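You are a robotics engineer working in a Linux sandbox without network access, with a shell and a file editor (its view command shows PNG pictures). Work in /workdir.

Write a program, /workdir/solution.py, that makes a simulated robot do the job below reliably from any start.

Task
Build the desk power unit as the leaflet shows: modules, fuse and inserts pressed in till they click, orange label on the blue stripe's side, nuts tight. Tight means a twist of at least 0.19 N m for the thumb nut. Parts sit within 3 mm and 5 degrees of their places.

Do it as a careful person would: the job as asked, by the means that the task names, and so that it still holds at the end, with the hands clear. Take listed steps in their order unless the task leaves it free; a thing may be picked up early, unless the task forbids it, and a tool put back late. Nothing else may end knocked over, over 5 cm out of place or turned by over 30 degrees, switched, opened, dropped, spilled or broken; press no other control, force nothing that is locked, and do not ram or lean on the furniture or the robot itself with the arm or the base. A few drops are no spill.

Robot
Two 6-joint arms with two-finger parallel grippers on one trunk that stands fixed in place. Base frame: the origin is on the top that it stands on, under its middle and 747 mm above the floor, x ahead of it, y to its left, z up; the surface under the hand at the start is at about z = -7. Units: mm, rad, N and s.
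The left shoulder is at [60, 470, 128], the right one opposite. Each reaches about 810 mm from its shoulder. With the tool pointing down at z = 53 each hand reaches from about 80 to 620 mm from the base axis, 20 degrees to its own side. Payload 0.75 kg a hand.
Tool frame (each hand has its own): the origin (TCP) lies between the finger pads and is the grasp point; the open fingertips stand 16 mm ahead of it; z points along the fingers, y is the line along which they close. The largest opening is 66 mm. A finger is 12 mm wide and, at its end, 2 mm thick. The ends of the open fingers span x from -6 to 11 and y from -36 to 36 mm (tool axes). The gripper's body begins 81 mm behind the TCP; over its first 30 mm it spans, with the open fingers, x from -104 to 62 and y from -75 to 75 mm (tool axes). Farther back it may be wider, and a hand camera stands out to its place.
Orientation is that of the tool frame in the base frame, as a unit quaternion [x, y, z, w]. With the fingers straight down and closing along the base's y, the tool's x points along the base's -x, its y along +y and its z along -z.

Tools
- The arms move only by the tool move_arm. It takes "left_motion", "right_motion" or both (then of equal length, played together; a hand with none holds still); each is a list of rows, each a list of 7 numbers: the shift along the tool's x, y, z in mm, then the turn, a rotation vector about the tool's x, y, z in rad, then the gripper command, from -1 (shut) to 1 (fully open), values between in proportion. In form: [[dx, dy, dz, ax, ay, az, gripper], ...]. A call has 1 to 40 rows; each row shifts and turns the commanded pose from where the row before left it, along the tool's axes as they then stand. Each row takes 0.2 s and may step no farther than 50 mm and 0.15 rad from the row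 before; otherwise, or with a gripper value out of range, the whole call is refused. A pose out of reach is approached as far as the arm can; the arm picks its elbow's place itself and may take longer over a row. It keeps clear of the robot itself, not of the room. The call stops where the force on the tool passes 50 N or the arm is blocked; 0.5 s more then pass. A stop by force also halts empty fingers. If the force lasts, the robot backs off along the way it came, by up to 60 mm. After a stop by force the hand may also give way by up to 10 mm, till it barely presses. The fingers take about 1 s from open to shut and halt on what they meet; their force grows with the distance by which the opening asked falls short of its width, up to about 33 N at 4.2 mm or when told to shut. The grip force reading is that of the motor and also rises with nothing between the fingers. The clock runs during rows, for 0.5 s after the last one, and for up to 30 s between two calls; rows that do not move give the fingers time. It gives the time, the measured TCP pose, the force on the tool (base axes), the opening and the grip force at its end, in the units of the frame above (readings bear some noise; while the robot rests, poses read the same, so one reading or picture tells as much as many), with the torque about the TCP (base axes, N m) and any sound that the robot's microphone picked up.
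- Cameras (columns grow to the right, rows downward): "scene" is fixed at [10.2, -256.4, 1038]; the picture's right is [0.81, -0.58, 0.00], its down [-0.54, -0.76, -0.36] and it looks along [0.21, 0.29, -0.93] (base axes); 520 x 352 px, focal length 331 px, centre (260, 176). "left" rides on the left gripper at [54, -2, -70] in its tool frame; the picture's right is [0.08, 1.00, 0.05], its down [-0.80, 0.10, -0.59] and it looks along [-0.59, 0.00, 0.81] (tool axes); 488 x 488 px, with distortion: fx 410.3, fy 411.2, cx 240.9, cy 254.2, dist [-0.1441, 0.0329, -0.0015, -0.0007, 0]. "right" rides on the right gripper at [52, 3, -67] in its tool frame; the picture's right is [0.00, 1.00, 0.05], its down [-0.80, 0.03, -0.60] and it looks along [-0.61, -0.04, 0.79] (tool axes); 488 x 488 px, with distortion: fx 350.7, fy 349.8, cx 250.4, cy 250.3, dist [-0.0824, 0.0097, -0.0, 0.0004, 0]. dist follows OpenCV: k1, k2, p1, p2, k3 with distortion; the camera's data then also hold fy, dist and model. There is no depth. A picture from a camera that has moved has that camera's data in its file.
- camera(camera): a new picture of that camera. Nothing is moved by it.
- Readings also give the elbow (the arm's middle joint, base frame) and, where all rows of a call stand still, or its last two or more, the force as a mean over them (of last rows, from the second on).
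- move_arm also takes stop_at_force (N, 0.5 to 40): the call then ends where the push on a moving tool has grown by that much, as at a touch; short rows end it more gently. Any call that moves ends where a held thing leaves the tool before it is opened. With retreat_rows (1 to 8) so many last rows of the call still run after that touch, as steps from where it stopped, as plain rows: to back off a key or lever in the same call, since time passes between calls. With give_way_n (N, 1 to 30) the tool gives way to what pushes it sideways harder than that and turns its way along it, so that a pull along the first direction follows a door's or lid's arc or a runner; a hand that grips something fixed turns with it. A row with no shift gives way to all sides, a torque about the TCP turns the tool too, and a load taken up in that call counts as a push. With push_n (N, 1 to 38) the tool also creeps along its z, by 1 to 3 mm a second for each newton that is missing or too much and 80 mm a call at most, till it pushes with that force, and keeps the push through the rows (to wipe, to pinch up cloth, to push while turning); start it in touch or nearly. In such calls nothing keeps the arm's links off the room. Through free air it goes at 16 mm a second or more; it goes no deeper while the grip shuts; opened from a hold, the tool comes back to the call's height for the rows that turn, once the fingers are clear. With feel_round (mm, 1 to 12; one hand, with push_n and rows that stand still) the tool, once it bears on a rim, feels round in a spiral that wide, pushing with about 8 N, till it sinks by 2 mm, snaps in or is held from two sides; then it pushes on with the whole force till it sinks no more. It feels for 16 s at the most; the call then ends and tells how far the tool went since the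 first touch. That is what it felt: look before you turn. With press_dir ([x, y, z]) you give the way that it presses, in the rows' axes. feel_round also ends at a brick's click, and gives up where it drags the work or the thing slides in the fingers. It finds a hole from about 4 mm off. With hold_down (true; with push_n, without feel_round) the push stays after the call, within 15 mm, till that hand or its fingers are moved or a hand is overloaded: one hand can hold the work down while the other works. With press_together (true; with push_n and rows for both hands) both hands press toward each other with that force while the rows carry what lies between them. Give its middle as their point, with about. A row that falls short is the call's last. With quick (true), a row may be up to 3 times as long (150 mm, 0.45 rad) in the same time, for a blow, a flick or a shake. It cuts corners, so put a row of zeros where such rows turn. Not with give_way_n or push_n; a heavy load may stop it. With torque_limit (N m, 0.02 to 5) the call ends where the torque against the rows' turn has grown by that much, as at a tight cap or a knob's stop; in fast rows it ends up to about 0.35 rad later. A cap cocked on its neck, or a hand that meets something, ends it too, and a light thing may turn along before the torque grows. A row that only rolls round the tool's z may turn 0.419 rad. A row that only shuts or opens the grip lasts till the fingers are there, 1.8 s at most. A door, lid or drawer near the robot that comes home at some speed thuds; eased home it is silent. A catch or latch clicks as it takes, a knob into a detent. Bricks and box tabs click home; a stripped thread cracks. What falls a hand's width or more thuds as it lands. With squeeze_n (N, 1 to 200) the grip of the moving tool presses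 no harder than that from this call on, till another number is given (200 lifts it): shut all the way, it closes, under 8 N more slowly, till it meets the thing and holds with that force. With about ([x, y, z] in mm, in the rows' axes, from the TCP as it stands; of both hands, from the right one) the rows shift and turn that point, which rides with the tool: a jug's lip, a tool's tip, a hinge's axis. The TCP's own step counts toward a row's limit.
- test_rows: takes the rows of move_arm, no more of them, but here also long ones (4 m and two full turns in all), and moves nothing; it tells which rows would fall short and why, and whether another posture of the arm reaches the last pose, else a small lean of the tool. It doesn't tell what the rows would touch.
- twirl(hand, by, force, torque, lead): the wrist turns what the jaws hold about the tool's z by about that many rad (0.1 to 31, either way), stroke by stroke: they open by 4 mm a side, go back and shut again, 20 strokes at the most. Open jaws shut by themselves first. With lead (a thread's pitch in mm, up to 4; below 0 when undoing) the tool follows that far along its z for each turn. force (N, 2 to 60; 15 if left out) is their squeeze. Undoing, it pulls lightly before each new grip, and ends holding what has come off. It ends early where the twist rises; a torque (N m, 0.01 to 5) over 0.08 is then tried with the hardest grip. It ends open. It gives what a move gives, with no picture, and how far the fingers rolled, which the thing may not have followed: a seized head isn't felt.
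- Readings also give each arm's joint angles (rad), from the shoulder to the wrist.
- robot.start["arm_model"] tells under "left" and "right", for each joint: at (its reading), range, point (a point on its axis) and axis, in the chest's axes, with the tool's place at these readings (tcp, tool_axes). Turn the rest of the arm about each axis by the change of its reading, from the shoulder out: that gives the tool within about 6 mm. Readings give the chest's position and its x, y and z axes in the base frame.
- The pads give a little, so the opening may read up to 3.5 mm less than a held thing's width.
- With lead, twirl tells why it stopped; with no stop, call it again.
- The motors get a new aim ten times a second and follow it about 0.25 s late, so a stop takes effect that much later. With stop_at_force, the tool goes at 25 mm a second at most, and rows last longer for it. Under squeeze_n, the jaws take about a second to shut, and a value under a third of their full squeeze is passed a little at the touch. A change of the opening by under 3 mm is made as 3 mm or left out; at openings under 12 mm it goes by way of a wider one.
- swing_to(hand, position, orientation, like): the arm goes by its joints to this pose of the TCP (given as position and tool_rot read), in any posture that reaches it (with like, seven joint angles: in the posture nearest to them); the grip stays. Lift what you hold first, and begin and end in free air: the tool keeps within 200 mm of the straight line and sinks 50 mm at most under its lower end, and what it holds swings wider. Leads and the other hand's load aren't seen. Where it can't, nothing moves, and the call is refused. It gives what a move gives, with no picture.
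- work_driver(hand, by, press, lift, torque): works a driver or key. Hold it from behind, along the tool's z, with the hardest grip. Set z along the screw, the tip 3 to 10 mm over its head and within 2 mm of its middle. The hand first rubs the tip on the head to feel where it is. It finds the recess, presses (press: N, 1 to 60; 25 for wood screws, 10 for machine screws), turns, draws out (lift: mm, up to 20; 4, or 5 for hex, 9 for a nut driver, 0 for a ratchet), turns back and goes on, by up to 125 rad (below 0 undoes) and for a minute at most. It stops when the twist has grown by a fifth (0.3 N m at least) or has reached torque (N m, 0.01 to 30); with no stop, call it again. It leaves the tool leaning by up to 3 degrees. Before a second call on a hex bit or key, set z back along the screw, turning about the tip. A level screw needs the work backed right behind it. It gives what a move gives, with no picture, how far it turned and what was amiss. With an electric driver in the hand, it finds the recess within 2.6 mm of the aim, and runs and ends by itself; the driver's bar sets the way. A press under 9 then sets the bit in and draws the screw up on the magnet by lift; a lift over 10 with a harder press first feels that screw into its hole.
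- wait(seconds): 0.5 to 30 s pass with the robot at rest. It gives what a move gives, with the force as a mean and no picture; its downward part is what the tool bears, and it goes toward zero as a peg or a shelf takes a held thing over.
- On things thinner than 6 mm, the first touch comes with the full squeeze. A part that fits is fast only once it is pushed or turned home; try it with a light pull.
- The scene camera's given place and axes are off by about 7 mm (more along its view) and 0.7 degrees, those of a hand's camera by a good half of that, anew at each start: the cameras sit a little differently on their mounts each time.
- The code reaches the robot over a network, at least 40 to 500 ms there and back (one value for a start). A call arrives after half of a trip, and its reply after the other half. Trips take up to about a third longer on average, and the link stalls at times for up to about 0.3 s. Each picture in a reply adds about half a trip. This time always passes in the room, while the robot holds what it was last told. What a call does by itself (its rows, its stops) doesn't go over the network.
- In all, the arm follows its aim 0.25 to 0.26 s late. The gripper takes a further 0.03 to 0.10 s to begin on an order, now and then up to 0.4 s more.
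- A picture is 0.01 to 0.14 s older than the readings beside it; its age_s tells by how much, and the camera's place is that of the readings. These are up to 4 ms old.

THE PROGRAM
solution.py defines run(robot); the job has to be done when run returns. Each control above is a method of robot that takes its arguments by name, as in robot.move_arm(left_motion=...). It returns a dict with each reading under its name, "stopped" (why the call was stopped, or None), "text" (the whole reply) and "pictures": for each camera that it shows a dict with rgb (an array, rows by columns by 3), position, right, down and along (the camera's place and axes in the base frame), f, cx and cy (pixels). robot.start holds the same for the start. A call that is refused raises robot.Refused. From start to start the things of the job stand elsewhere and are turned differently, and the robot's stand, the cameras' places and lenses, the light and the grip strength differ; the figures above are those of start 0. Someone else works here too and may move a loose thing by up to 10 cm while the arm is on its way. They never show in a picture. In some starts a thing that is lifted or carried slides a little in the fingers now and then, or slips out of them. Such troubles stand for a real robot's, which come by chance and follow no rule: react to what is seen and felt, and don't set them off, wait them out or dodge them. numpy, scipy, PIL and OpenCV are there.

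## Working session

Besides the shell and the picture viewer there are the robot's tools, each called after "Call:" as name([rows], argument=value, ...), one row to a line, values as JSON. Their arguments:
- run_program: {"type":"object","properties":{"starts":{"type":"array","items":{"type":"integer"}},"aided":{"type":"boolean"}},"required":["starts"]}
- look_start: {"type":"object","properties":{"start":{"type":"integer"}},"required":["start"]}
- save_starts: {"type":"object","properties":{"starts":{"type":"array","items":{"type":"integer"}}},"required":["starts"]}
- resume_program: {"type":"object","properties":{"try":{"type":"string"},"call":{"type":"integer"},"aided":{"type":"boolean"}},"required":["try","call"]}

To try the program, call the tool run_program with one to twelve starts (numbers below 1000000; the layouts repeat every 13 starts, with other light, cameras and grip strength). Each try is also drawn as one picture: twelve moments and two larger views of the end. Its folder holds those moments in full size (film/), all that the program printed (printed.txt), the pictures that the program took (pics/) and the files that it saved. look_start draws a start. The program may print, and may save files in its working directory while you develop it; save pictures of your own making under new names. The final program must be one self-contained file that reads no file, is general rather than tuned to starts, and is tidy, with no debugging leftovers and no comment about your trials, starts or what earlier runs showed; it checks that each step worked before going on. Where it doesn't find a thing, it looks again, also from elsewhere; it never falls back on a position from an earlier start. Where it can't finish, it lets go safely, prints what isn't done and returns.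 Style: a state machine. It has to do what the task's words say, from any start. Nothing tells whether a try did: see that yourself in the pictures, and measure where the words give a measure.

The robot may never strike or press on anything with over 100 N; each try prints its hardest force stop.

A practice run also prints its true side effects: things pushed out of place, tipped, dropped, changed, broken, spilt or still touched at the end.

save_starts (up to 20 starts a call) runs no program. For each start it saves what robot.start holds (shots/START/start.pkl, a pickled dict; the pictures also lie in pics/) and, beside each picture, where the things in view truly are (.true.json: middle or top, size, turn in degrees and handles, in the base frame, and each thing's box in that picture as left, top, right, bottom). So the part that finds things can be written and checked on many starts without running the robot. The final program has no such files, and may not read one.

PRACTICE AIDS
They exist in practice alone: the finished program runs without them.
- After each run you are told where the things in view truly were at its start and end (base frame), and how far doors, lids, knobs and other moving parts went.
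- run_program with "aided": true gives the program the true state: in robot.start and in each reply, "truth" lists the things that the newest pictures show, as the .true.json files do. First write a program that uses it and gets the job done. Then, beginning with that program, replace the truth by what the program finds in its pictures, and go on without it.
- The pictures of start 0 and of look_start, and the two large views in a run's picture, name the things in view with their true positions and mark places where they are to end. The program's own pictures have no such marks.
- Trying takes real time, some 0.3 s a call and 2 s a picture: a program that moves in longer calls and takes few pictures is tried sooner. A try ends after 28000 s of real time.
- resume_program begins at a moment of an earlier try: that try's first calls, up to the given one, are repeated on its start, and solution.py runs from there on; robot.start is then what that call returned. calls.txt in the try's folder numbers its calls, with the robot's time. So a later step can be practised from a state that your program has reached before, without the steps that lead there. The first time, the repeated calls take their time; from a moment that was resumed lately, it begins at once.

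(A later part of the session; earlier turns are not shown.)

```bash
cd /workdir && cat src/e_*.py src/f_*.py
```

```text
# --------------------------------------------------------------------------------------
# What is known, and how well: one Kalman filter over the arms' errors and the things' places.
# --------------------------------------------------------------------------------------


class Trouble(Exception):
    """A step did not work out."""


class Belief:
    TABLE, SIZE = 0, 1

    def __init__(self):
        self.x = np.array([-7.0, 1.02])
        self.spread = np.diag([6.0, 0.04]) ** 2

    @property
    def table(self):
        return self.x[self.TABLE]

    @property
    def size(self):
        return self.x[self.SIZE]

    def add(self, doubts):
        slots = len(self.x) + np.arange(len(doubts))
        self.x, self.spread = np.pad(self.x, (0, len(slots))), np.pad(self.spread, (0, len(slots)))
        self.loosen(slots, doubts)
        return slots

    def loosen(self, slots, doubts, keep=1.0):
        self.x[slots] *= keep
        self.spread[slots] *= keep
        self.spread[:, slots] *= keep
        self.spread[slots, slots] += np.square(doubts)

    def root(self, slots):
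        """The matrix that turns numbers of spread one into changes of x, as far as these slots tell them."""
        own = np.linalg.cholesky(self.spread[np.ix_(slots, slots)] + 1e-12 * np.eye(len(slots)))
        return self.spread[:, slots] @ inv(own).T

    def adopt(self, fit):
        self.x = self.x + fit.root @ fit.x
        self.spread += fit.root @ (inv(fit.information) - np.eye(len(fit.x))) @ fit.root.T


# --------------------------------------------------------------------------------------
# The arms.
# --------------------------------------------------------------------------------------

DOWN = np.diag([-1.0, 1.0, -1.0, 1.0])
FULL_GAP = 66.0
PAD, TIP = np.array([3.0, 0.0, 10.5]), np.array([3.0, 0.0, 15.6])
DEAD_BAND = np.array([0.2, 1.25, 0.5, 0.25, 0.3, 0.25]) * DEG
STIFFNESS = np.array([43.0, 265.0, 227.0, 10.4, 37.0, 10.4])
JOINT_ERROR = np.array([1.0, 0.8, 1.0, 2.5, 2.5, 3.0]) * DEG
JOINT_PLAY = np.array([0.25, 0.3, 0.4, 0.7, 0.7, 0.7]) * DEG
MOUNT_ERROR = np.array([2.2, 2.2, 4.4, 0.007, 0.007, 0.007])


class Arm:
    def __init__(self, robot, belief, name):
        self.robot, self.belief, self.name = robot, belief, name
        model = robot.start["arm_model"][name]
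        _, shoulder, _, elbow, _, wrist, _ = np.array(model["point"], float)
        self.side = -np.sign(shoulder[1])
        self.shoulder = shoulder + robot.start["chest position"]
        self.upper, self.fore, self.hand = norm(np.diff([shoulder, elbow, wrist, model["tcp"]], axis=0))
        outward = turn(Z * self.side * model["at"][0])[:3, 0]
        self.bend = np.arctan2((elbow - shoulder) @ outward, (elbow - shoulder)[2]) - model["at"][1]
        self.low, self.high = np.delete(model["range"], 2, 0).T
        self.slots = belief.add(np.r_[JOINT_ERROR, JOINT_PLAY])
        self.way, self.angles = np.zeros(6), np.zeros(6)
        self.grip, self.load, self.clicked = 1.0, None, False
        self.park = shift(300, -self.side * 400, 240) @ DOWN
        self.read(robot.start)
        self.mount = self.find_mount(Picture(robot.start["pictures"][name]))

    def read(self, reply):
        self.reading = shift(*reply[self.name + "_position"])
        self.reading[:3, :3] = Rotation.from_quat(reply[self.name + "_tool_rot"]).as_matrix()
        before, self.angles = self.angles, self.inverse(self.reading)
        keep = 0.985 * np.exp(-norm(self.angles - before))
        self.belief.loosen(self.slots[6:], JOINT_PLAY * np.sqrt(1 - keep ** 2), keep)
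        self.gap = reply[self.name + "_finger_gap"]
        self.force = np.array(reply.get(self.name + "_mean force", reply[self.name + "_contact_force"]))
        self.twist = -self.reading[:3, 2] @ reply[self.name + "_ft_torque"]
        self.reply = reply

    def find_mount(self, picture):
        """The tool's pose as the hand's camera sees it, taken from the outline of the fingers."""
        given, shape = inv(picture.pose) @ self.reading, finger_shape(self.gap)

        def view(x):
            return nudge(x * MOUNT_ERROR) @ given

        trace = Trace(picture, shape, given).search(40)
        _, slopes = jacobian(lambda x: trace.moved(view(x)), np.zeros(6))
        grid = np.array(list(itertools.product(np.linspace(-3.5, 3.5, 21), repeat=3)))
        gaps = trace.offsets - (grid @ slopes[:, :3].T)[:, :, None]
        best = (trace.strengths ** 2 * np.exp(-gaps ** 2 / 18)).max(2).sum(1).argmax()
        return Fit(picture, shape, view, np.r_[grid[best], 0, 0, 0], 10).view

    def snap(self, keep=False):
        """A new picture of the hand's camera; one to keep for later gets a joint play of its own."""
        angles, slots = self.angles, np.r_[self.slots[:6], self.belief.add(JOINT_PLAY)] if keep else self.slots
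        picture = Picture(self.ask("camera", camera=self.name)["pictures"][self.name],
                          lambda x: self.mount @ inv(self.forward(angles + x[slots[:6]] + x[slots[6:]])), slots)
        finger = np.array([(-30, 7.8, -62), (-18.5, 4.6, -30), (-2, 0, 15.7), (8, 0, 15.7), (8, 1.6, 15.7),
                           (13.1, 13, -10), (17, 22, -26), (24, 45, -40), (0, 45, -62)]) + Y * self.gap / 2
        for side in (-1, 1):
            outline = picture.project(apply(self.mount, finger * (1, side, 1)))
            cv2.fillPoly(picture.covered, [outline.round().astype(np.int32)], 1)
        picture.covered = cv2.dilate(picture.covered, np.ones((9, 9), np.uint8))
        return picture

    def forward(self, q):
        """The tool's pose at the joint angles q."""
        base = turn(Z * self.side * q[0])
        fore = base @ turn(Y * (q[1] + q[2]))
        pose = fore @ turn(Z * self.side * q[3]) @ turn(Y * q[4]) @ turn(Z * self.side * q[5])
        upper = base[:3, 0] * np.sin(q[1] + self.bend) + Z * np.cos(q[1] + self.bend)
        pose[:3, 3] = self.shoulder + upper * self.upper + fore[:3, 2] * self.fore + pose[:3, 2] * self.hand
        return pose

    def inverse(self, pose):
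        """The joint angles for a pose; the elbow comes out straight where it is out of reach."""
        wrist = pose[:3, 3] - pose[:3, 2] * self.hand - self.shoulder
        cosine = (wrist @ wrist - self.upper ** 2 - self.fore ** 2) / (2 * self.upper * self.fore)
        elbow = np.arccos(min(1.0, max(-1.0, cosine)))
        lean = np.arctan2(np.hypot(wrist[0], wrist[1]), wrist[2])
        lean -= np.arctan2(self.fore * np.sin(elbow), self.upper + self.fore * np.cos(elbow))
        rest = (turn(Z * bearing(wrist)) @ turn(Y * (lean + elbow))).T @ pose
        return np.array([self.side * bearing(wrist), lean - self.bend, elbow + self.bend,
                         self.side * bearing(rest[:, 2]), np.arccos(min(1.0, rest[2, 2])),
                         self.side * np.arctan2(rest[2, 1], -rest[2, 0])])

    def joints_at(self, x):
        return self.angles + x[self.slots[:6]] + x[self.slots[6:]]

    def pose_at(self, x):
        return self.forward(self.joints_at(x))

    @property
    def joints(self):
        return self.joints_at(self.belief.x)

    @property
    def pose(self):
        return self.forward(self.joints)

    def slack(self, pose):
        """The least angle left to a joint's stop, a straight elbow or wrist, or an elbow that swings out past the base."""
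        q = self.inverse(pose)
        overhang = (26 - self.upper * np.sin(q[1])) * max(np.sin(q[0]), 0) + 40 * np.cos(q[0])
        return min((q - self.low).min(), (self.high - q).min(), q[2] - self.bend - 0.2, q[4] - 0.25, 1 - overhang / 100)

    def ask(self, control, **options):
        reply = getattr(self.robot, control)(**options)
        self.clicked |= any(word in str(reply.get("heard")) for word in ("snap", "click"))
        return reply

    def play(self, poses, **options):
        """Sends the steps between the poses as rows; tells whether all of them were run."""
        rows = [[*unnudge(inv(a) @ b).tolist(), self.grip] for a, b in zip(poses, poses[1:])]
        for first in range(0, len(rows), 40):
            self.read(self.ask("move_arm", **{self.name + "_motion": rows[first:first + 40]}, **options))
            if "is now the measured one" in self.reply["text"]:
                self.way = np.zeros(6)
            if self.load and self.gap < 3:
                raise Trouble(f"the {self.load.kind.name} slipped out of the fingers")
            if self.reply["stopped"]:
                return False
        return True

    def follow(self, path, pace=40.0, rest=1, **options):
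        """Leads the joints through the path, at so many mm a row, taking up friction where one turns back."""
        if not path:
            return True
        path = np.array([self.joints, *path]) + self.angles - self.joints
        aims = [path[0] + self.way * DEAD_BAND / 2]
        for a, b in zip(path, path[1:]):
            self.way = np.where(abs(b - a) > 0.02 * DEG, np.sign(b - a), self.way)
            aims += [q + self.way * DEAD_BAND / 2 for q in ((a, b) if len(aims) == 1 else (b,))]
        fine = np.vstack([np.linspace(a, b, 8, endpoint=False) for a, b in zip(aims, aims[1:])] + [aims[-1]])
        poses = [self.forward(q) for q in fine]
        steps = np.array([unnudge(inv(a) @ b) for a, b in zip(poses, poses[1:])])
        paces = np.where(np.arange(len(steps)) < 8, max(pace, 5.0), pace)
        effort = np.maximum(norm(steps[:, :3]) / paces, norm(steps[:, 3:]) / np.minimum(0.135, paces / 100))
        effort = np.r_[0, np.cumsum(effort + 1e-9)]
        count = int(np.ceil(effort[-1]))
        marks = np.r_[0, np.arange(count) + 0.6, count - 0.12, count] * effort[-1] / count
        rows = np.column_stack([np.interp(marks, effort, column) for column in fine.T])
        return self.play([self.forward(q) for q in [*rows, *rows[-1:].repeat(rest, 0)]], **options)

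    def line(self, start, end):
        """Joint angles along the straight way between two poses."""
        twist = rotvec(inv(start) @ end)
        count = int(max(norm(place(end) - place(start)) / 15, norm(twist) / 0.15) + 0.999)
        return [self.inverse(shift(*(place(end) - place(start)) * t) @ start @ turn(twist * t))
                for t in np.arange(1, count + 1) / count]

    def sweep(self, start, end):
        """Like line, but the tool turns the way round that the wrist allows."""
        first, last = self.inverse(start), self.inverse(end)
        count = 1 + int(max(norm(place(end) - place(start)) / 25, abs(last - first).max() / 0.25))
        path = []
        for t in np.arange(1, count + 1) / count:
            between = first + (last - first) * t
            pose = self.forward(between)
            pose[:3, 3] = place(start) + (place(end) - place(start)) * t
            path.append(np.r_[self.inverse(pose)[:5], between[5]])
        return path

    def glide(self, pose, pace=20.0, **options):
        return self.follow(self.line(self.pose, pose), pace, **options)

    def settle(self, pose, point=PAD, within=0.4, tries=4, radius=35.0):
        """Brings a point of the tool onto its place by small steps, sparing the stiff joints a turn back."""
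        def miss(q):
            now = self.forward(q)
            return np.r_[(apply(now, point) - apply(pose, point)) * (1, 1, 0.3),
                         rotvec(now @ inv(pose)) * (14, 14, radius)]

        for _ in range(tries):
            error, slopes = jacobian(miss, self.joints)
            if norm(error) < within:
                return True
            choices = []
            for used in itertools.product((0, 1), repeat=6):
                some = slopes * used
                step = -np.linalg.solve(some.T @ some + np.eye(6) * (0.1 / DEG) ** 2, some.T @ error)
                scatter = norm(some.T) * DEAD_BAND * np.where(step * self.way < 0, 0.2, 0.05)
                choices.append((norm(np.r_[error + some @ step, scatter]), step))
            step = min(choices, key=lambda choice: choice[0])[1]
            self.follow([self.joints + step], pace=max(0.5, norm(slopes @ step) / 3), rest=0)
        return False

    def push_down(self, force):
        """Sets the joints' aims so far beyond them that the fingertips push harder by this force; gives that change."""
        _, levers = jacobian(lambda q: apply(self.forward(q), TIP) / 1000, self.joints)
        change = -force * levers[2] / STIFFNESS
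        self.follow([self.joints + change], pace=3, rest=3)
        return change

    def roll(self, angle, pace=0.41, **options):
        return self.play([turn(Z * part) for part in np.linspace(0, angle, 2 + int(abs(angle) / pace))], **options)

    def roll_to(self, angle, **options):
        return self.roll(angle - self.side * self.angles[5], **options)

    def set_gap(self, gap, **options):
        before, self.grip = self.grip, float(np.clip((gap - 33.2) / 32.8, -1, 1))
        if abs(self.grip - before) > 0.01:
            self.play([self.reading] * 2, **options)
# --------------------------------------------------------------------------------------
# The things on the bench.
# --------------------------------------------------------------------------------------

SLIP = np.array([1, 0, 1, 0, 1, 0])


def doubts(across, up, tilt, spin):
    return np.array([across, across, up, tilt * DEG, tilt * DEG, spin * DEG])


class Thing:
    """Something that rests on the table or rides in a hand; its base is None while its place is unknown."""

    def __init__(self, belief, kind):
        self.belief, self.kind, self.shape = belief, kind, kind.shape
        self.slots = belief.add(np.zeros(6))
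        self.size_slots = np.r_[Belief.SIZE, belief.add([0.07 if kind is LEAFLET else 0.2 / kind.length])]
        self.rest((0, 0), 0, kind.leans[0])
        self.base = None

    def rest(self, spot, yaw, lean, spin=0, across=8.0):
        self.holder, self.base, self.face = None, upright((*spot[:2], 0), yaw), self.kind.face(lean, spin)
        self.lean, self.votes = lean, {spin + other: 0.4 * (other == 0) for other in self.kind.spins}
        turned = min(10, 700 / self.kind.length)
        self.belief.loosen(self.slots, doubts(across, 0.5, 2, turned) if lean > 45 else doubts(across, 0.2, 0.03, turned), 0)

    @property
    def spin(self):
        return max(self.votes, key=self.votes.get)

    def ride(self, arm, grasp):
        """From now on it moves with the arm's tool, squared up between the fingers."""
        pad = shift(*PAD)
        off = unnudge(inv(arm.pose @ pad) @ self.pose @ grasp @ pad)
        self.holder, self.base = arm, pad @ nudge(off * SLIP)
        self.face = sized(inv(grasp @ pad), 1 / self.belief.size)
        self.belief.loosen(self.slots, np.array([1.5, 0.4, 1.5, 0.8 * DEG, 1.5 * DEG, 0.8 * DEG]), 0)

    def sit(self, trough, seat):
        """From now on it moves with the trough, in which it has about this pose."""
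        self.holder, self.base, self.face = trough, seat, np.eye(4)
        self.belief.loosen(self.slots, doubts(0.4, 2.5, 40 / self.kind.length, 60 / self.kind.length), 0)

    def size_at(self, x):
        return x[self.size_slots].sum()

    def pose_at(self, x):
        ground = self.holder.pose_at(x) if self.holder else shift(z=x[Belief.TABLE])
        return ground @ self.base @ nudge(x[self.slots]) @ sized(self.face, self.size_at(x))

    @property
    def pose(self):
        return self.pose_at(self.belief.x)

    @property
    def cloud(self):
        return apply(self.pose, self.shape.cloud * self.size_at(self.belief.x))

    def view_at(self, picture, x):
        """The map from the nominal shape into the frame of the picture's camera."""
        return picture.eye(x) @ self.pose_at(x) @ grow(self.size_at(x))

    def match(self, picture, others=()):
        """Fits the thing to the picture; the others may hide some of it."""
        belief = self.belief
        between = np.setxor1d(picture.slots, self.holder.slots) if self.holder else picture.slots
        root = belief.root(np.r_[Belief.TABLE, self.size_slots, self.slots, between])
        screens = [(other.shape, other.view_at(picture, belief.x)) for other in others
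                   if other is not self and other.base is not None and other.share_in(picture) > 0]
        fit = fit_anywhere(picture, self.shape, lambda x: self.view_at(picture, belief.x + root @ x), root.shape[1], screens)
        if fit:
            fit.root = root
        return fit

    def recognise(self, picture, others=()):
        """Fits a resting thing to a picture in each way round that looks much alike, and keeps the likeliest."""
        fits = {}
        for spin in self.votes:
            self.face = self.kind.face(self.lean, spin)
            fits[spin] = self.match(picture, others)
        if all(fits.values()) and any(fit.good for fit in fits.values()):
            for spin, fit in fits.items():
                self.votes[spin] += fit.merit + 0.2 * fit.colouring * np.sqrt(fit.count)
        self.face, fit = self.kind.face(self.lean, self.spin), fits[self.spin]
        note("recognise", self, picture, fit)
        if fit and fit.good:
            self.belief.adopt(fit)
        return fit

    def share_in(self, picture):
        return picture.shows(apply(picture.eye(self.belief.x), self.cloud)).mean()

    def track(self, picture, others=()):
        """Brings the thing's pose up to date from a picture, also if it has slid a little; tells whether it shows."""
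        belief = self.belief
        loose = doubts(4, 4, 7, 7) * (SLIP + 0.1) if self.holder else doubts(6, 0, 0, 600 / self.kind.length)
        belief.loosen(self.slots, loose / 40)
        fit, spread = self.match(picture, others), belief.spread.copy()
        if fit and (fit.quality < 0.68 or norm(fit.x) > 2.5):
            belief.loosen(self.slots, loose)
            slid = self.match(picture, others)
            if slid.merit > fit.merit + 0.4:
                fit = slid
            else:
                belief.spread = spread
        note("fit", self, picture, fit)
        if fit and fit.good:
            belief.adopt(fit)
        return bool(fit and fit.good)
```

```bash
cd /workdir && cat src/g_*.py src/h_*.py
```

```text
# --------------------------------------------------------------------------------------
# Finding things in pictures.
# --------------------------------------------------------------------------------------

BENCH = lattice(np.arange(-40, 731, 10.0), np.arange(-630, 631, 10.0), [0.0]).reshape(-1, 3)


def overview(robot, belief):
    """A new picture of the fixed camera."""
    slots = belief.add(doubts(7, 12, 0.7, 0.7))
    picture = Picture(robot.camera(camera="scene")["pictures"]["scene"],
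                      lambda x: nudge(x[slots]) @ inv(picture.pose), slots)
    return picture


def stencil(shape, pose, spacing):
    """What shows of a shape from above: points on edges, their directions, and for each colour its points."""
    eye = apply(inv(pose), Z * 5000)
    edges = shape.edges_from(eye)
    facing = np.maximum(edges[:, 6:9] @ unit(eye), edges[:, 9:12] @ unit(eye))
    edges = edges[(facing > 0.2) | (norm(edges[:, 6:9]) == 0)]
    lengths = np.r_[0, np.cumsum(norm(edges[:, 3:6] - edges[:, :3]))]
    count = int(np.clip(lengths[-1] / spacing, 24, 140))
    part, index = np.modf(np.interp((np.arange(count) + 0.5) / count, lengths / lengths[-1], range(len(lengths))))
    a, b = edges[index.astype(int), :3], edges[index.astype(int), 3:6]
    points = a + (b - a) * part[:, None]
    keep = ~shape.hides(eye, points, -0.15)
    along = (b - a)[keep] @ pose[:3, :3].T
    spots, colours = shape.spots_from(eye)
    return (apply(pose, points[keep]), np.arctan2(along[:, 1], along[:, 0]),
            {colour: apply(pose, spots[colours == colour]) for colour in colours})


class Overhead:
    """A picture redrawn as seen from straight above, in which all places of a shape are scored at once."""

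    def __init__(self, picture, belief):
        self.picture, self.layers = picture, {}
        self.eye = picture.eye(belief.x) @ shift(z=belief.table)
        height = inv(self.eye)[2, 3]
        self.cell = np.clip(height / 135, 1.3, 5.0)
        local = apply(self.eye, BENCH)
        shown = np.vstack([BENCH[picture.shows(local) & (norm(local) < 2.1 * height)], place(inv(self.eye))])[:, :2]
        self.corner = shown.min(0) - 10
        self.cells = 4 * np.ceil((shown.max(0) + 10 - self.corner) / self.cell / 4).astype(int)

    def layer(self, height):
        """At this height over the table, the evidence for each direction of an edge and for each colour."""
        level = round(height / self.cell / 2.6)
        if level not in self.layers:
            axes = [start + (np.arange(0, n, 4) + 1.75) * self.cell for start, n in zip(self.corner, self.cells)]
            local = apply(self.eye, lattice(*axes, [level * self.cell * 2.6])[:, :, 0].swapaxes(0, 1))
            pixels, seen = (cv2.resize(coarse.astype(np.float32), None, fx=8, fy=8)
                            for coarse in (self.picture.project(local), self.picture.shows(local)))
            rgb, seen = sample(self.picture.rgb, pixels), seen > 0.8
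            edges = edge_maps(rgb, seen)
            usual = 0.15 + 1.2 * cv2.blur(edges.mean(0), (15, 15))
            layer = dict(enumerate(edges - usual))
            for name, tint in tints(cv2.blur(rgb, (2, 2))[::2, ::2], self.picture.table_colour).items():
                layer[name] = (tint + 2 * cv2.dilate(tint, np.ones((3, 3)))) / 3 - 0.6
            self.layers[level] = {name: (100 * one * seen[::2, ::2]).astype(np.int16) for name, one in layer.items()}
        return self.layers[level]

    def gather(self, points, names):
        """The mean evidence at these points, for every place of their origin."""
        total = np.zeros(self.cells[::-1], np.int16)
        for (i, j), height, name in zip(np.round(points[:, :2] / self.cell).astype(int).tolist(), points[:, 2], names):
            part = self.layer(height)[name][max(j, 0):min(j, 0) or None, max(i, 0):min(i, 0) or None]
            total[max(-j, 0):min(-j, 0) or None, max(-i, 0):min(-i, 0) or None] += part
        return total * np.float32(0.01 / len(points))


class Scan:
    """For every place in an overhead picture, the best score of a resting shape and the turn that gives it."""

    def __init__(self, overhead, thing, lean, size):
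        self.picture, self.corner, self.cell = overhead.picture, overhead.corner, overhead.cell
        self.lean, self.size = lean, size
        points, directions, colours = stencil(thing.shape, grow(size) @ thing.kind.face(lean), 2.5 * self.cell)
        period = 2 * np.pi if lean % 180 else thing.kind.period
        steps = np.ceil(period * norm(points[:, :2]).max() / self.cell / 2)
        self.yaws = np.linspace(0, period, min(int(steps), 180), False)
        top, self.best = np.full(overhead.cells[::-1], -1, np.float32), np.zeros(overhead.cells[::-1], np.uint8)
        for index, yaw in enumerate(self.yaws):
            spin = turn(Z * yaw)
            score = overhead.gather(apply(spin, points), np.round((directions + yaw) * 8 / np.pi + 4).astype(int) % 8)
            if colours:
                score += 0.6 * np.min([overhead.gather(apply(spin, spots), itertools.repeat(colour))
                                       for colour, spots in colours.items()], 0)
            np.putmask(self.best, score > top, index)
            np.maximum(top, score, out=top)
        self.score = (top * 100).astype(np.int8)
        rows, columns = np.nonzero((top == cv2.dilate(top, np.ones((15, 15)))) & (top > 0.1))
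        self.peaks = (self.corner + self.cell * np.column_stack([columns, rows]))[np.argsort(-top[rows, columns])[:4]]

    def near(self, spot, reach=14):
        """The best score near a spot, with its place and turn."""
        low, high = (np.maximum((spot + side * reach - self.corner) / self.cell, 0).round().astype(int) for side in (-1, 1))
        window = self.score[low[1]:high[1], low[0]:high[0]]
        if not window.size:
            return 0.0, spot, 0.0
        i, j = low + np.unravel_index(window.argmax(), window.shape)[::-1]
        return self.score[j, i] / 100, self.corner + self.cell * np.array([i, j]), self.yaws[self.best[j, i]]


class Bench:
    """All that is on the bench; the things that are easiest to tell come first."""

    def __init__(self, belief, arms):
        robot = Shape().box(0, 0, 90, 90, 0, 45).box(0, 0, 45, 45, 45, 350)
        for x, y, z in (arm.shoulder for arm in arms):
            robot.box(x, y, 204, 204, 10, 10).box(x, y, 130, 130, 60, 60).box(x, y, 110, 110, z, z)
            robot.box(350, y + np.sign(y) * 130, 700, 0, 120, 120)
        self.belief, self.fixtures, self.clutter = belief, robot.cloud, robot.cloud
        self.things = [Thing(belief, kind) for kind in (FRAME, TROUGH, LEAFLET, HOLDER, SWITCH, DATA, CHARGER, SOCKET,
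                                                        SOCKET, FUSE_MODULE, INSERT, INSERT, CARRIER, NUT, NUT)]
        self.trough = self.things[1]

    @property
    def missing(self):
        return [thing for thing in self.things if thing.base is None]

    def cloud(self, *without):
        """Points in all that stands on the bench."""
        return np.vstack([self.clutter] + [thing.cloud for thing in self.things
                                           if thing.base is not None and thing not in without])

    def carve_clutter(self, pictures):
        """Takes for an obstacle all that rises from the table, looks black from every side and is no known thing."""
        heights = np.array([5, 18, 32, 50, 70, 90, 115, 140, 170])
        self.clutter = self.fixtures
        free = (BENCH[:, 0] > 200) & (cKDTree(self.cloud()[:, :2]).query(BENCH[:, :2])[0] > 28)
        points = BENCH[free, None] + Z * (heights + self.belief.table)[:, None]
        seen, black = np.zeros((2, *points.shape[:2]))
        for picture in pictures:
            local = apply(picture.eye(self.belief.x), points)
            shade = cv2.erode(cv2.blur(picture.rgb.mean(2), (5, 5)), np.ones((5, 5))) / picture.table_colour.mean()
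            shown = picture.shows(local)
            seen += shown
            black += shown & (sample(shade, picture.project(local)) < 0.5)
        solid = np.cumprod(black > 0.74 * seen + 0.3, 1) > 0
        self.clutter = np.vstack([self.fixtures, points[solid & solid[:, 1:2]]])

    def search(self, things, pictures, any_lean=False, witnesses=()):
        """Looks for the things in the pictures; the witnesses are further pictures that only confirm."""
        scans = {thing.kind: [] for thing in things}
        for picture in pictures:
            overhead = Overhead(picture, self.belief)
            for thing in {thing.kind: thing for thing in things}.values():
                size, doubt = thing.size_at(self.belief.x), np.sqrt(self.belief.spread.diagonal()[thing.size_slots].sum())
                sizes = size + doubt * np.array([-1.1, 0, 1.1] if doubt * thing.kind.length > 8 else [0])
                leans = thing.kind.leans if any_lean or thing.kind is HOLDER else thing.kind.leans[:1]
                scans[thing.kind] += [Scan(overhead, thing, *how) for how in itertools.product(leans, sizes)]
        for thing in things:
            self.identify(thing, self.guesses(thing, scans[thing.kind]), pictures, witnesses)

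    def guesses(self, thing, scans):
        """The likeliest free places, each with its score, turn and lean, and the pictures that show it best."""
        taken = self.cloud(thing)[len(self.clutter):]
        found = []
        for scan in scans:
            alike = [other for other in scans if (other.lean, other.size) == (scan.lean, scan.size)]
            for peak in scan.peaks:
                if norm(taken[:, :2] - peak).min(initial=99) > min(thing.kind.length / 2.5, 24):
                    views = sorted(((*other.near(peak), other.picture) for other in alike), key=lambda view: -view[0])
                    best, spot, yaw, _ = views[0]
                    score = best + sum(np.clip(view[0], -0.1, 0.3) for view in views[1:2] + views[2:][-2:]) / 2
                    found.append((score, spot, yaw, scan.lean, [view[3] for view in views[:3] if view[0] >= best / 2]))
        kept = []
        for guess in sorted(found, key=lambda guess: -guess[0]):
            if all(guess[0] > 0.6 * other[0] and (norm(guess[1] - other[1]) > 20 or guess[3] != other[3]) for other in kept):
                kept.append(guess)
        if kept and thing.kind is TROUGH:
            score, spot, yaw, *rest = kept[0]
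            kept[1:1] = [(score, spot + turn(Z * yaw)[:2, 0] * off, yaw, *rest) for off in (-PITCH, PITCH)]
        return kept[:4]

    def identify(self, thing, guesses, pictures, witnesses):
        """Fits the thing where it was thought to be and at each guess, and keeps the best, if that is good enough."""
        def weigh(score, pictures):
            further = sorted(witnesses, key=lambda picture: -thing.share_in(picture))[:5]
            fits = [fit for fit in (thing.recognise(picture, self.things) for picture in pictures + further) if fit]
            worth = sum((fit.quality + 0.4 * fit.colouring - 0.004 * fit.x @ fit.x) * fit.count for fit in fits)
            worth = worth / (1 + sum(fit.count for fit in fits)) + score / 4
            outcomes.append((worth * any(fit.good for fit in fits), belief.x, belief.spread, dict(vars(thing))))
            belief.x, belief.spread = x.copy(), spread.copy()

        belief = self.belief
        x, spread = belief.x.copy(), belief.spread.copy()
        outcomes = [(0.95 if witnesses else 0.75, x, spread, {"base": None})]
        if thing.base is not None:
            weigh(guesses[0][0] + 0.1 if guesses else 0, pictures)
        for score, spot, yaw, lean, best in guesses:
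            for quarter in range(4 if thing.kind.length < 50 and lean % 180 else 1):
                thing.rest(spot, yaw + quarter * np.pi / 2, lean)
                weigh(score, best)
        note("identify", thing, outcomes, pictures)
        _, belief.x, belief.spread, state = max(outcomes, key=lambda outcome: outcome[0])
        vars(thing).update(state)
# --------------------------------------------------------------------------------------
# Choosing grasps, places to set a part down, and ways through the room.
# --------------------------------------------------------------------------------------

LANE_X = 270.0
NO_WAY = 1000.0


def hand_boxes(gap):
    """The fingers, the camera and the gripper's body in the tool's frame, on the side of its +y."""
    y = gap / 2
    return np.array([[(-4, y, 8), (10, y + 5, 16)], [(-10, y, -10), (13, y + 13, 8)],
                     [(-20, y, -35), (20, y + 25, -10)], [(-32, 0, -81), (30, y + 42, -35)],
                     [(30, 0, -100), (70, 24, -62)], [(-40, 0, -230), (62, max(62, y + 42), -81)],
                     [(-104, 0, -145), (-40, 62, -104)]])


def box_distance(points, boxes):
    """For each box, how far the nearest point is outside it."""
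    beyond = abs(points[:, None] - boxes.mean(1)) - np.diff(boxes, axis=1)[:, 0] / 2
    return (norm(np.maximum(beyond, 0)) + np.minimum(beyond.max(2), 0)).min(0, initial=200)


def squeeze_cost(distance, scale):
    return np.logaddexp(0, (scale - distance) / scale * 2).sum()


def hand_cost(pose, gap, cloud):
    """How tight it is for the hand at this pose among the points of the cloud."""
    local = apply(inv(pose), cloud)
    local = local[(abs(local[:, 0]) < 140) & (abs(local[:, 1]) < 110) & (local[:, 2] < 50)]
    local[:, 1] = abs(local[:, 1])
    return squeeze_cost(box_distance(local, hand_boxes(gap)), np.array([3, 3, 4, 6, 8, 10, 10]))


def level_enough(tools):
    """Whether the fingers close level and the tool points more or less down."""
    return (abs(tools[..., 2, 1]) < 0.18) & (tools[..., 2, 2] < -np.cos(51 * DEG))


def pose_cost(arm, tool, gap, cloud):
    """How awkward this pose of the tool is for the arm."""
    slack = min(arm.slack(tool), arm.slack(shift(z=70) @ tool) + 0.1)
    if slack < 0.1:
        return NO_WAY
    lean = np.arccos(min(1.0, -tool[2, 2]))
    return 1 + (lean / (25 * DEG)) ** 2 + squeeze_cost(slack - 0.1, 0.08) + hand_cost(tool, gap, cloud)


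def around(pose, cloud):
    return cloud[norm(cloud - place(pose)) < 270]


class Hold:
    """An arm's grasp: the tool's pose in a part's frame. Only a square one will do to build the part in."""

    def __init__(self, arm, grasp, width, square, cost):
        self.arm, self.grasp, self.width, self.square, self.cost = arm, grasp, width, square, cost
        self.opening = min(FULL_GAP, width + 16)


def holds_of(kind, size, arms):
    spins = np.arange(0, 2 * np.pi - 0.01, np.pi if kind is FRAME else min(kind.period, np.pi / 2))
    ways = [(shift(x, 0, kind.head * size) @ turn(Z * spin), kind.period < np.pi / 2 or abs(np.sin(spin)) < 0.1, abs(x) / 30)
            for spin in spins for x in ((-45, 0, 45) if kind is FRAME else (0,))]
    if kind in (INSERT, CARRIER):
        ways += [(pose @ turn(X * skew * DEG), False, 1) for pose, _, _ in ways for skew in (-18, 18)]
        ways += [(shift(z=kind.top / 2 * size) @ turn(X * side * np.pi / 2), False, 3) for side in (-1, 1)]
    widths = [np.ptp(kind.shape.cloud @ pose[:3, 1]) * size for pose, _, _ in ways]
    return [Hold(arm, pose @ turn(Y * pitch * DEG) @ DOWN @ shift(*-PAD), width, square, cost)
            for (pose, square, cost), width in zip(ways, widths) for pitch in range(-180, 180, 15) for arm in arms]


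class Leg:
    """The first part of the cheapest chain of grasps that takes a part to its seat: a hold, and either the
    seat's number or a stop at which the part is set down. Tool poses like the shunned ones count as dearer."""

    def __init__(self, arms, bench, part, seats, shunned):
        self.arms, self.part, self.cloud = arms, part, bench.cloud(part)
        self.holds = holds_of(part.kind, part.belief.size, arms)
        self.grasps = np.array([hold.grasp for hold in self.holds])
        self.stops, self.stop_costs = [], np.zeros((0, len(self.holds)))
        square = np.array([hold.square for hold in self.holds])
        self.seat_costs = np.array([self.costs_at(seat, bench.cloud(part, bench.trough), square)
                                    + 20 * np.minimum((seat @ self.grasps)[:, 2, 0], 0) ** 2 for seat in seats])
        first = self.costs_at(part.pose, self.cloud)
        for tool in shunned:
            apart = inv(tool) @ part.pose @ self.grasps
            first += 2 * ((norm(apart[:, :3, 3]) < 20) & (np.trace(apart, axis1=1, axis2=2) > 3.8))
        if (first + self.costs_to_go()[0]).min() > first.min() + self.seat_costs.min() + 2:
            self.add_stops()
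        held, lying = self.costs_to_go()
        best = (first + held).argmin()
        self.hold, self.cost, self.seat, self.stop = self.holds[best], first[best] + held[best], None, None
        if self.seat_costs[:, best].min() <= held[best]:
            self.seat = self.seat_costs[:, best].argmin()
        elif self.stops:
            self.stop = self.stops[(self.stop_costs[:, best] + lying).argmin()]

    def costs_at(self, pose, cloud, allowed=True):
        """The cost of each hold while the part has this pose."""
        tools, costs, cloud = pose @ self.grasps, np.full(len(self.holds), NO_WAY), around(pose, cloud)
        for index in np.flatnonzero(level_enough(tools) & allowed):
            hold = self.holds[index]
            costs[index] = hold.cost + pose_cost(hold.arm, tools[index], hold.opening, cloud)
        return costs

    def add_stops(self):
        """Also considers setting the part down on the way, to turn it or to hand it to the other arm."""
        part, kind, belief = self.part, self.part.kind, self.part.belief
        grid = lattice(np.arange(130, 480, 15.0), np.arange(-360, 361, 15.0)).reshape(-1, 2)
        room = cKDTree(self.cloud[:, :2]).query(grid)[0] - 0.7 * kind.length * belief.size
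        reach = np.array([norm(grid - arm.shoulder[:2]) for arm in self.arms])
        own = reach[np.argmin([norm(place(part.pose) - arm.shoulder) for arm in self.arms])]
        spots = []
        for worth, count in ((np.minimum(room, 40) - np.maximum(reach.max(0) - 540, 0) / 3, 4),
                             (np.minimum(room, 150) - reach.max(0) / 9, 2), (np.minimum(room, 90) - abs(own - 380) / 6, 1)):
            worth[room < 8] = -NO_WAY
            for _ in range(count):
                if worth.max() > -NO_WAY:
                    spots.append(grid[worth.argmax()])
                    worth[norm(grid - spots[-1]) < 50] = -NO_WAY
        stances = {(kind.leans[0], 0)}
        if part.lean not in kind.leans[:1 + (kind is CARRIER)] or part.lean and part.spin:
            stances |= {(lean, spin) for lean in kind.leans for spin in range(0, 360 if lean % 180 else 1, 90)}
        self.stops = [(spot, yaw, lean, spin) for spot in spots for lean, spin in sorted(stances)
                      for yaw in np.arange(12) * 30 * DEG]
        for spot, yaw, lean, spin in self.stops:
            pose = upright((*spot, belief.table), yaw) @ sized(kind.face(lean, spin), belief.size)
            self.stop_costs = np.vstack([self.stop_costs, self.costs_at(pose, self.cloud) + 0.5])

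    def costs_to_go(self):
        """The least cost from each hold on, and from each stop on."""
        held = self.seat_costs.min(0)
        for _ in range(4):
            lying = (self.stop_costs + held).min(1)
            held = np.minimum(held, (self.stop_costs + lying[:, None]).min(0, initial=2 * NO_WAY))
        return held, lying


def route(arm, goal, cloud):
    """Three paths of joint angles that lead up, across and down to the goal."""
    start, routes = arm.pose, []
    if arm.load:
        in_hand, points = inv(start) @ arm.load.pose, arm.load.shape.cloud * arm.belief.size
    for rise, first, second in itertools.product((0, 30, 60, 100, 150), (0, 0.5, 1), (0, 0.5, 1)):
        height = min(start[2, 3], goal[2, 3]) + rise
        over = [shift(z=max(0, height - pose[2, 3])) @ pose for pose in (start, goal)]
        lane = [shift((LANE_X - pose[0, 3]) * share) @ pose for pose, share in zip(over, (first, second))]
        bends = [start, over[0], *lane, over[1], goal]
        routes.append((norm(np.diff([place(pose) for pose in bends], axis=0)).sum() / 300, bends))
    best = np.inf, None
    for cost, (_, up, a, b, down, _) in sorted(routes, key=lambda one: one[0]):
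        if cost >= best[0]:
            break
        paths = arm.line(start, up), arm.line(up, a) + arm.sweep(a, b) + arm.line(b, down), arm.line(down, goal)
        tight = 0
        for pose in map(arm.forward, itertools.chain(*paths)):
            near = around(pose, cloud)
            cramp = hand_cost(pose, arm.gap, near + Z * 10) + 40 * max(0, 0.03 - arm.slack(pose))
            if arm.load:
                cramp += squeeze_cost(box_distance(apply(inv(pose @ in_hand), near), np.array([[points.min(0), points.max(0)]])), 8)
            tight = max(tight, cramp) + cramp / 20
            if cost + tight >= best[0]:
                break
        else:
            best = cost + tight, paths
    return best[1]
```

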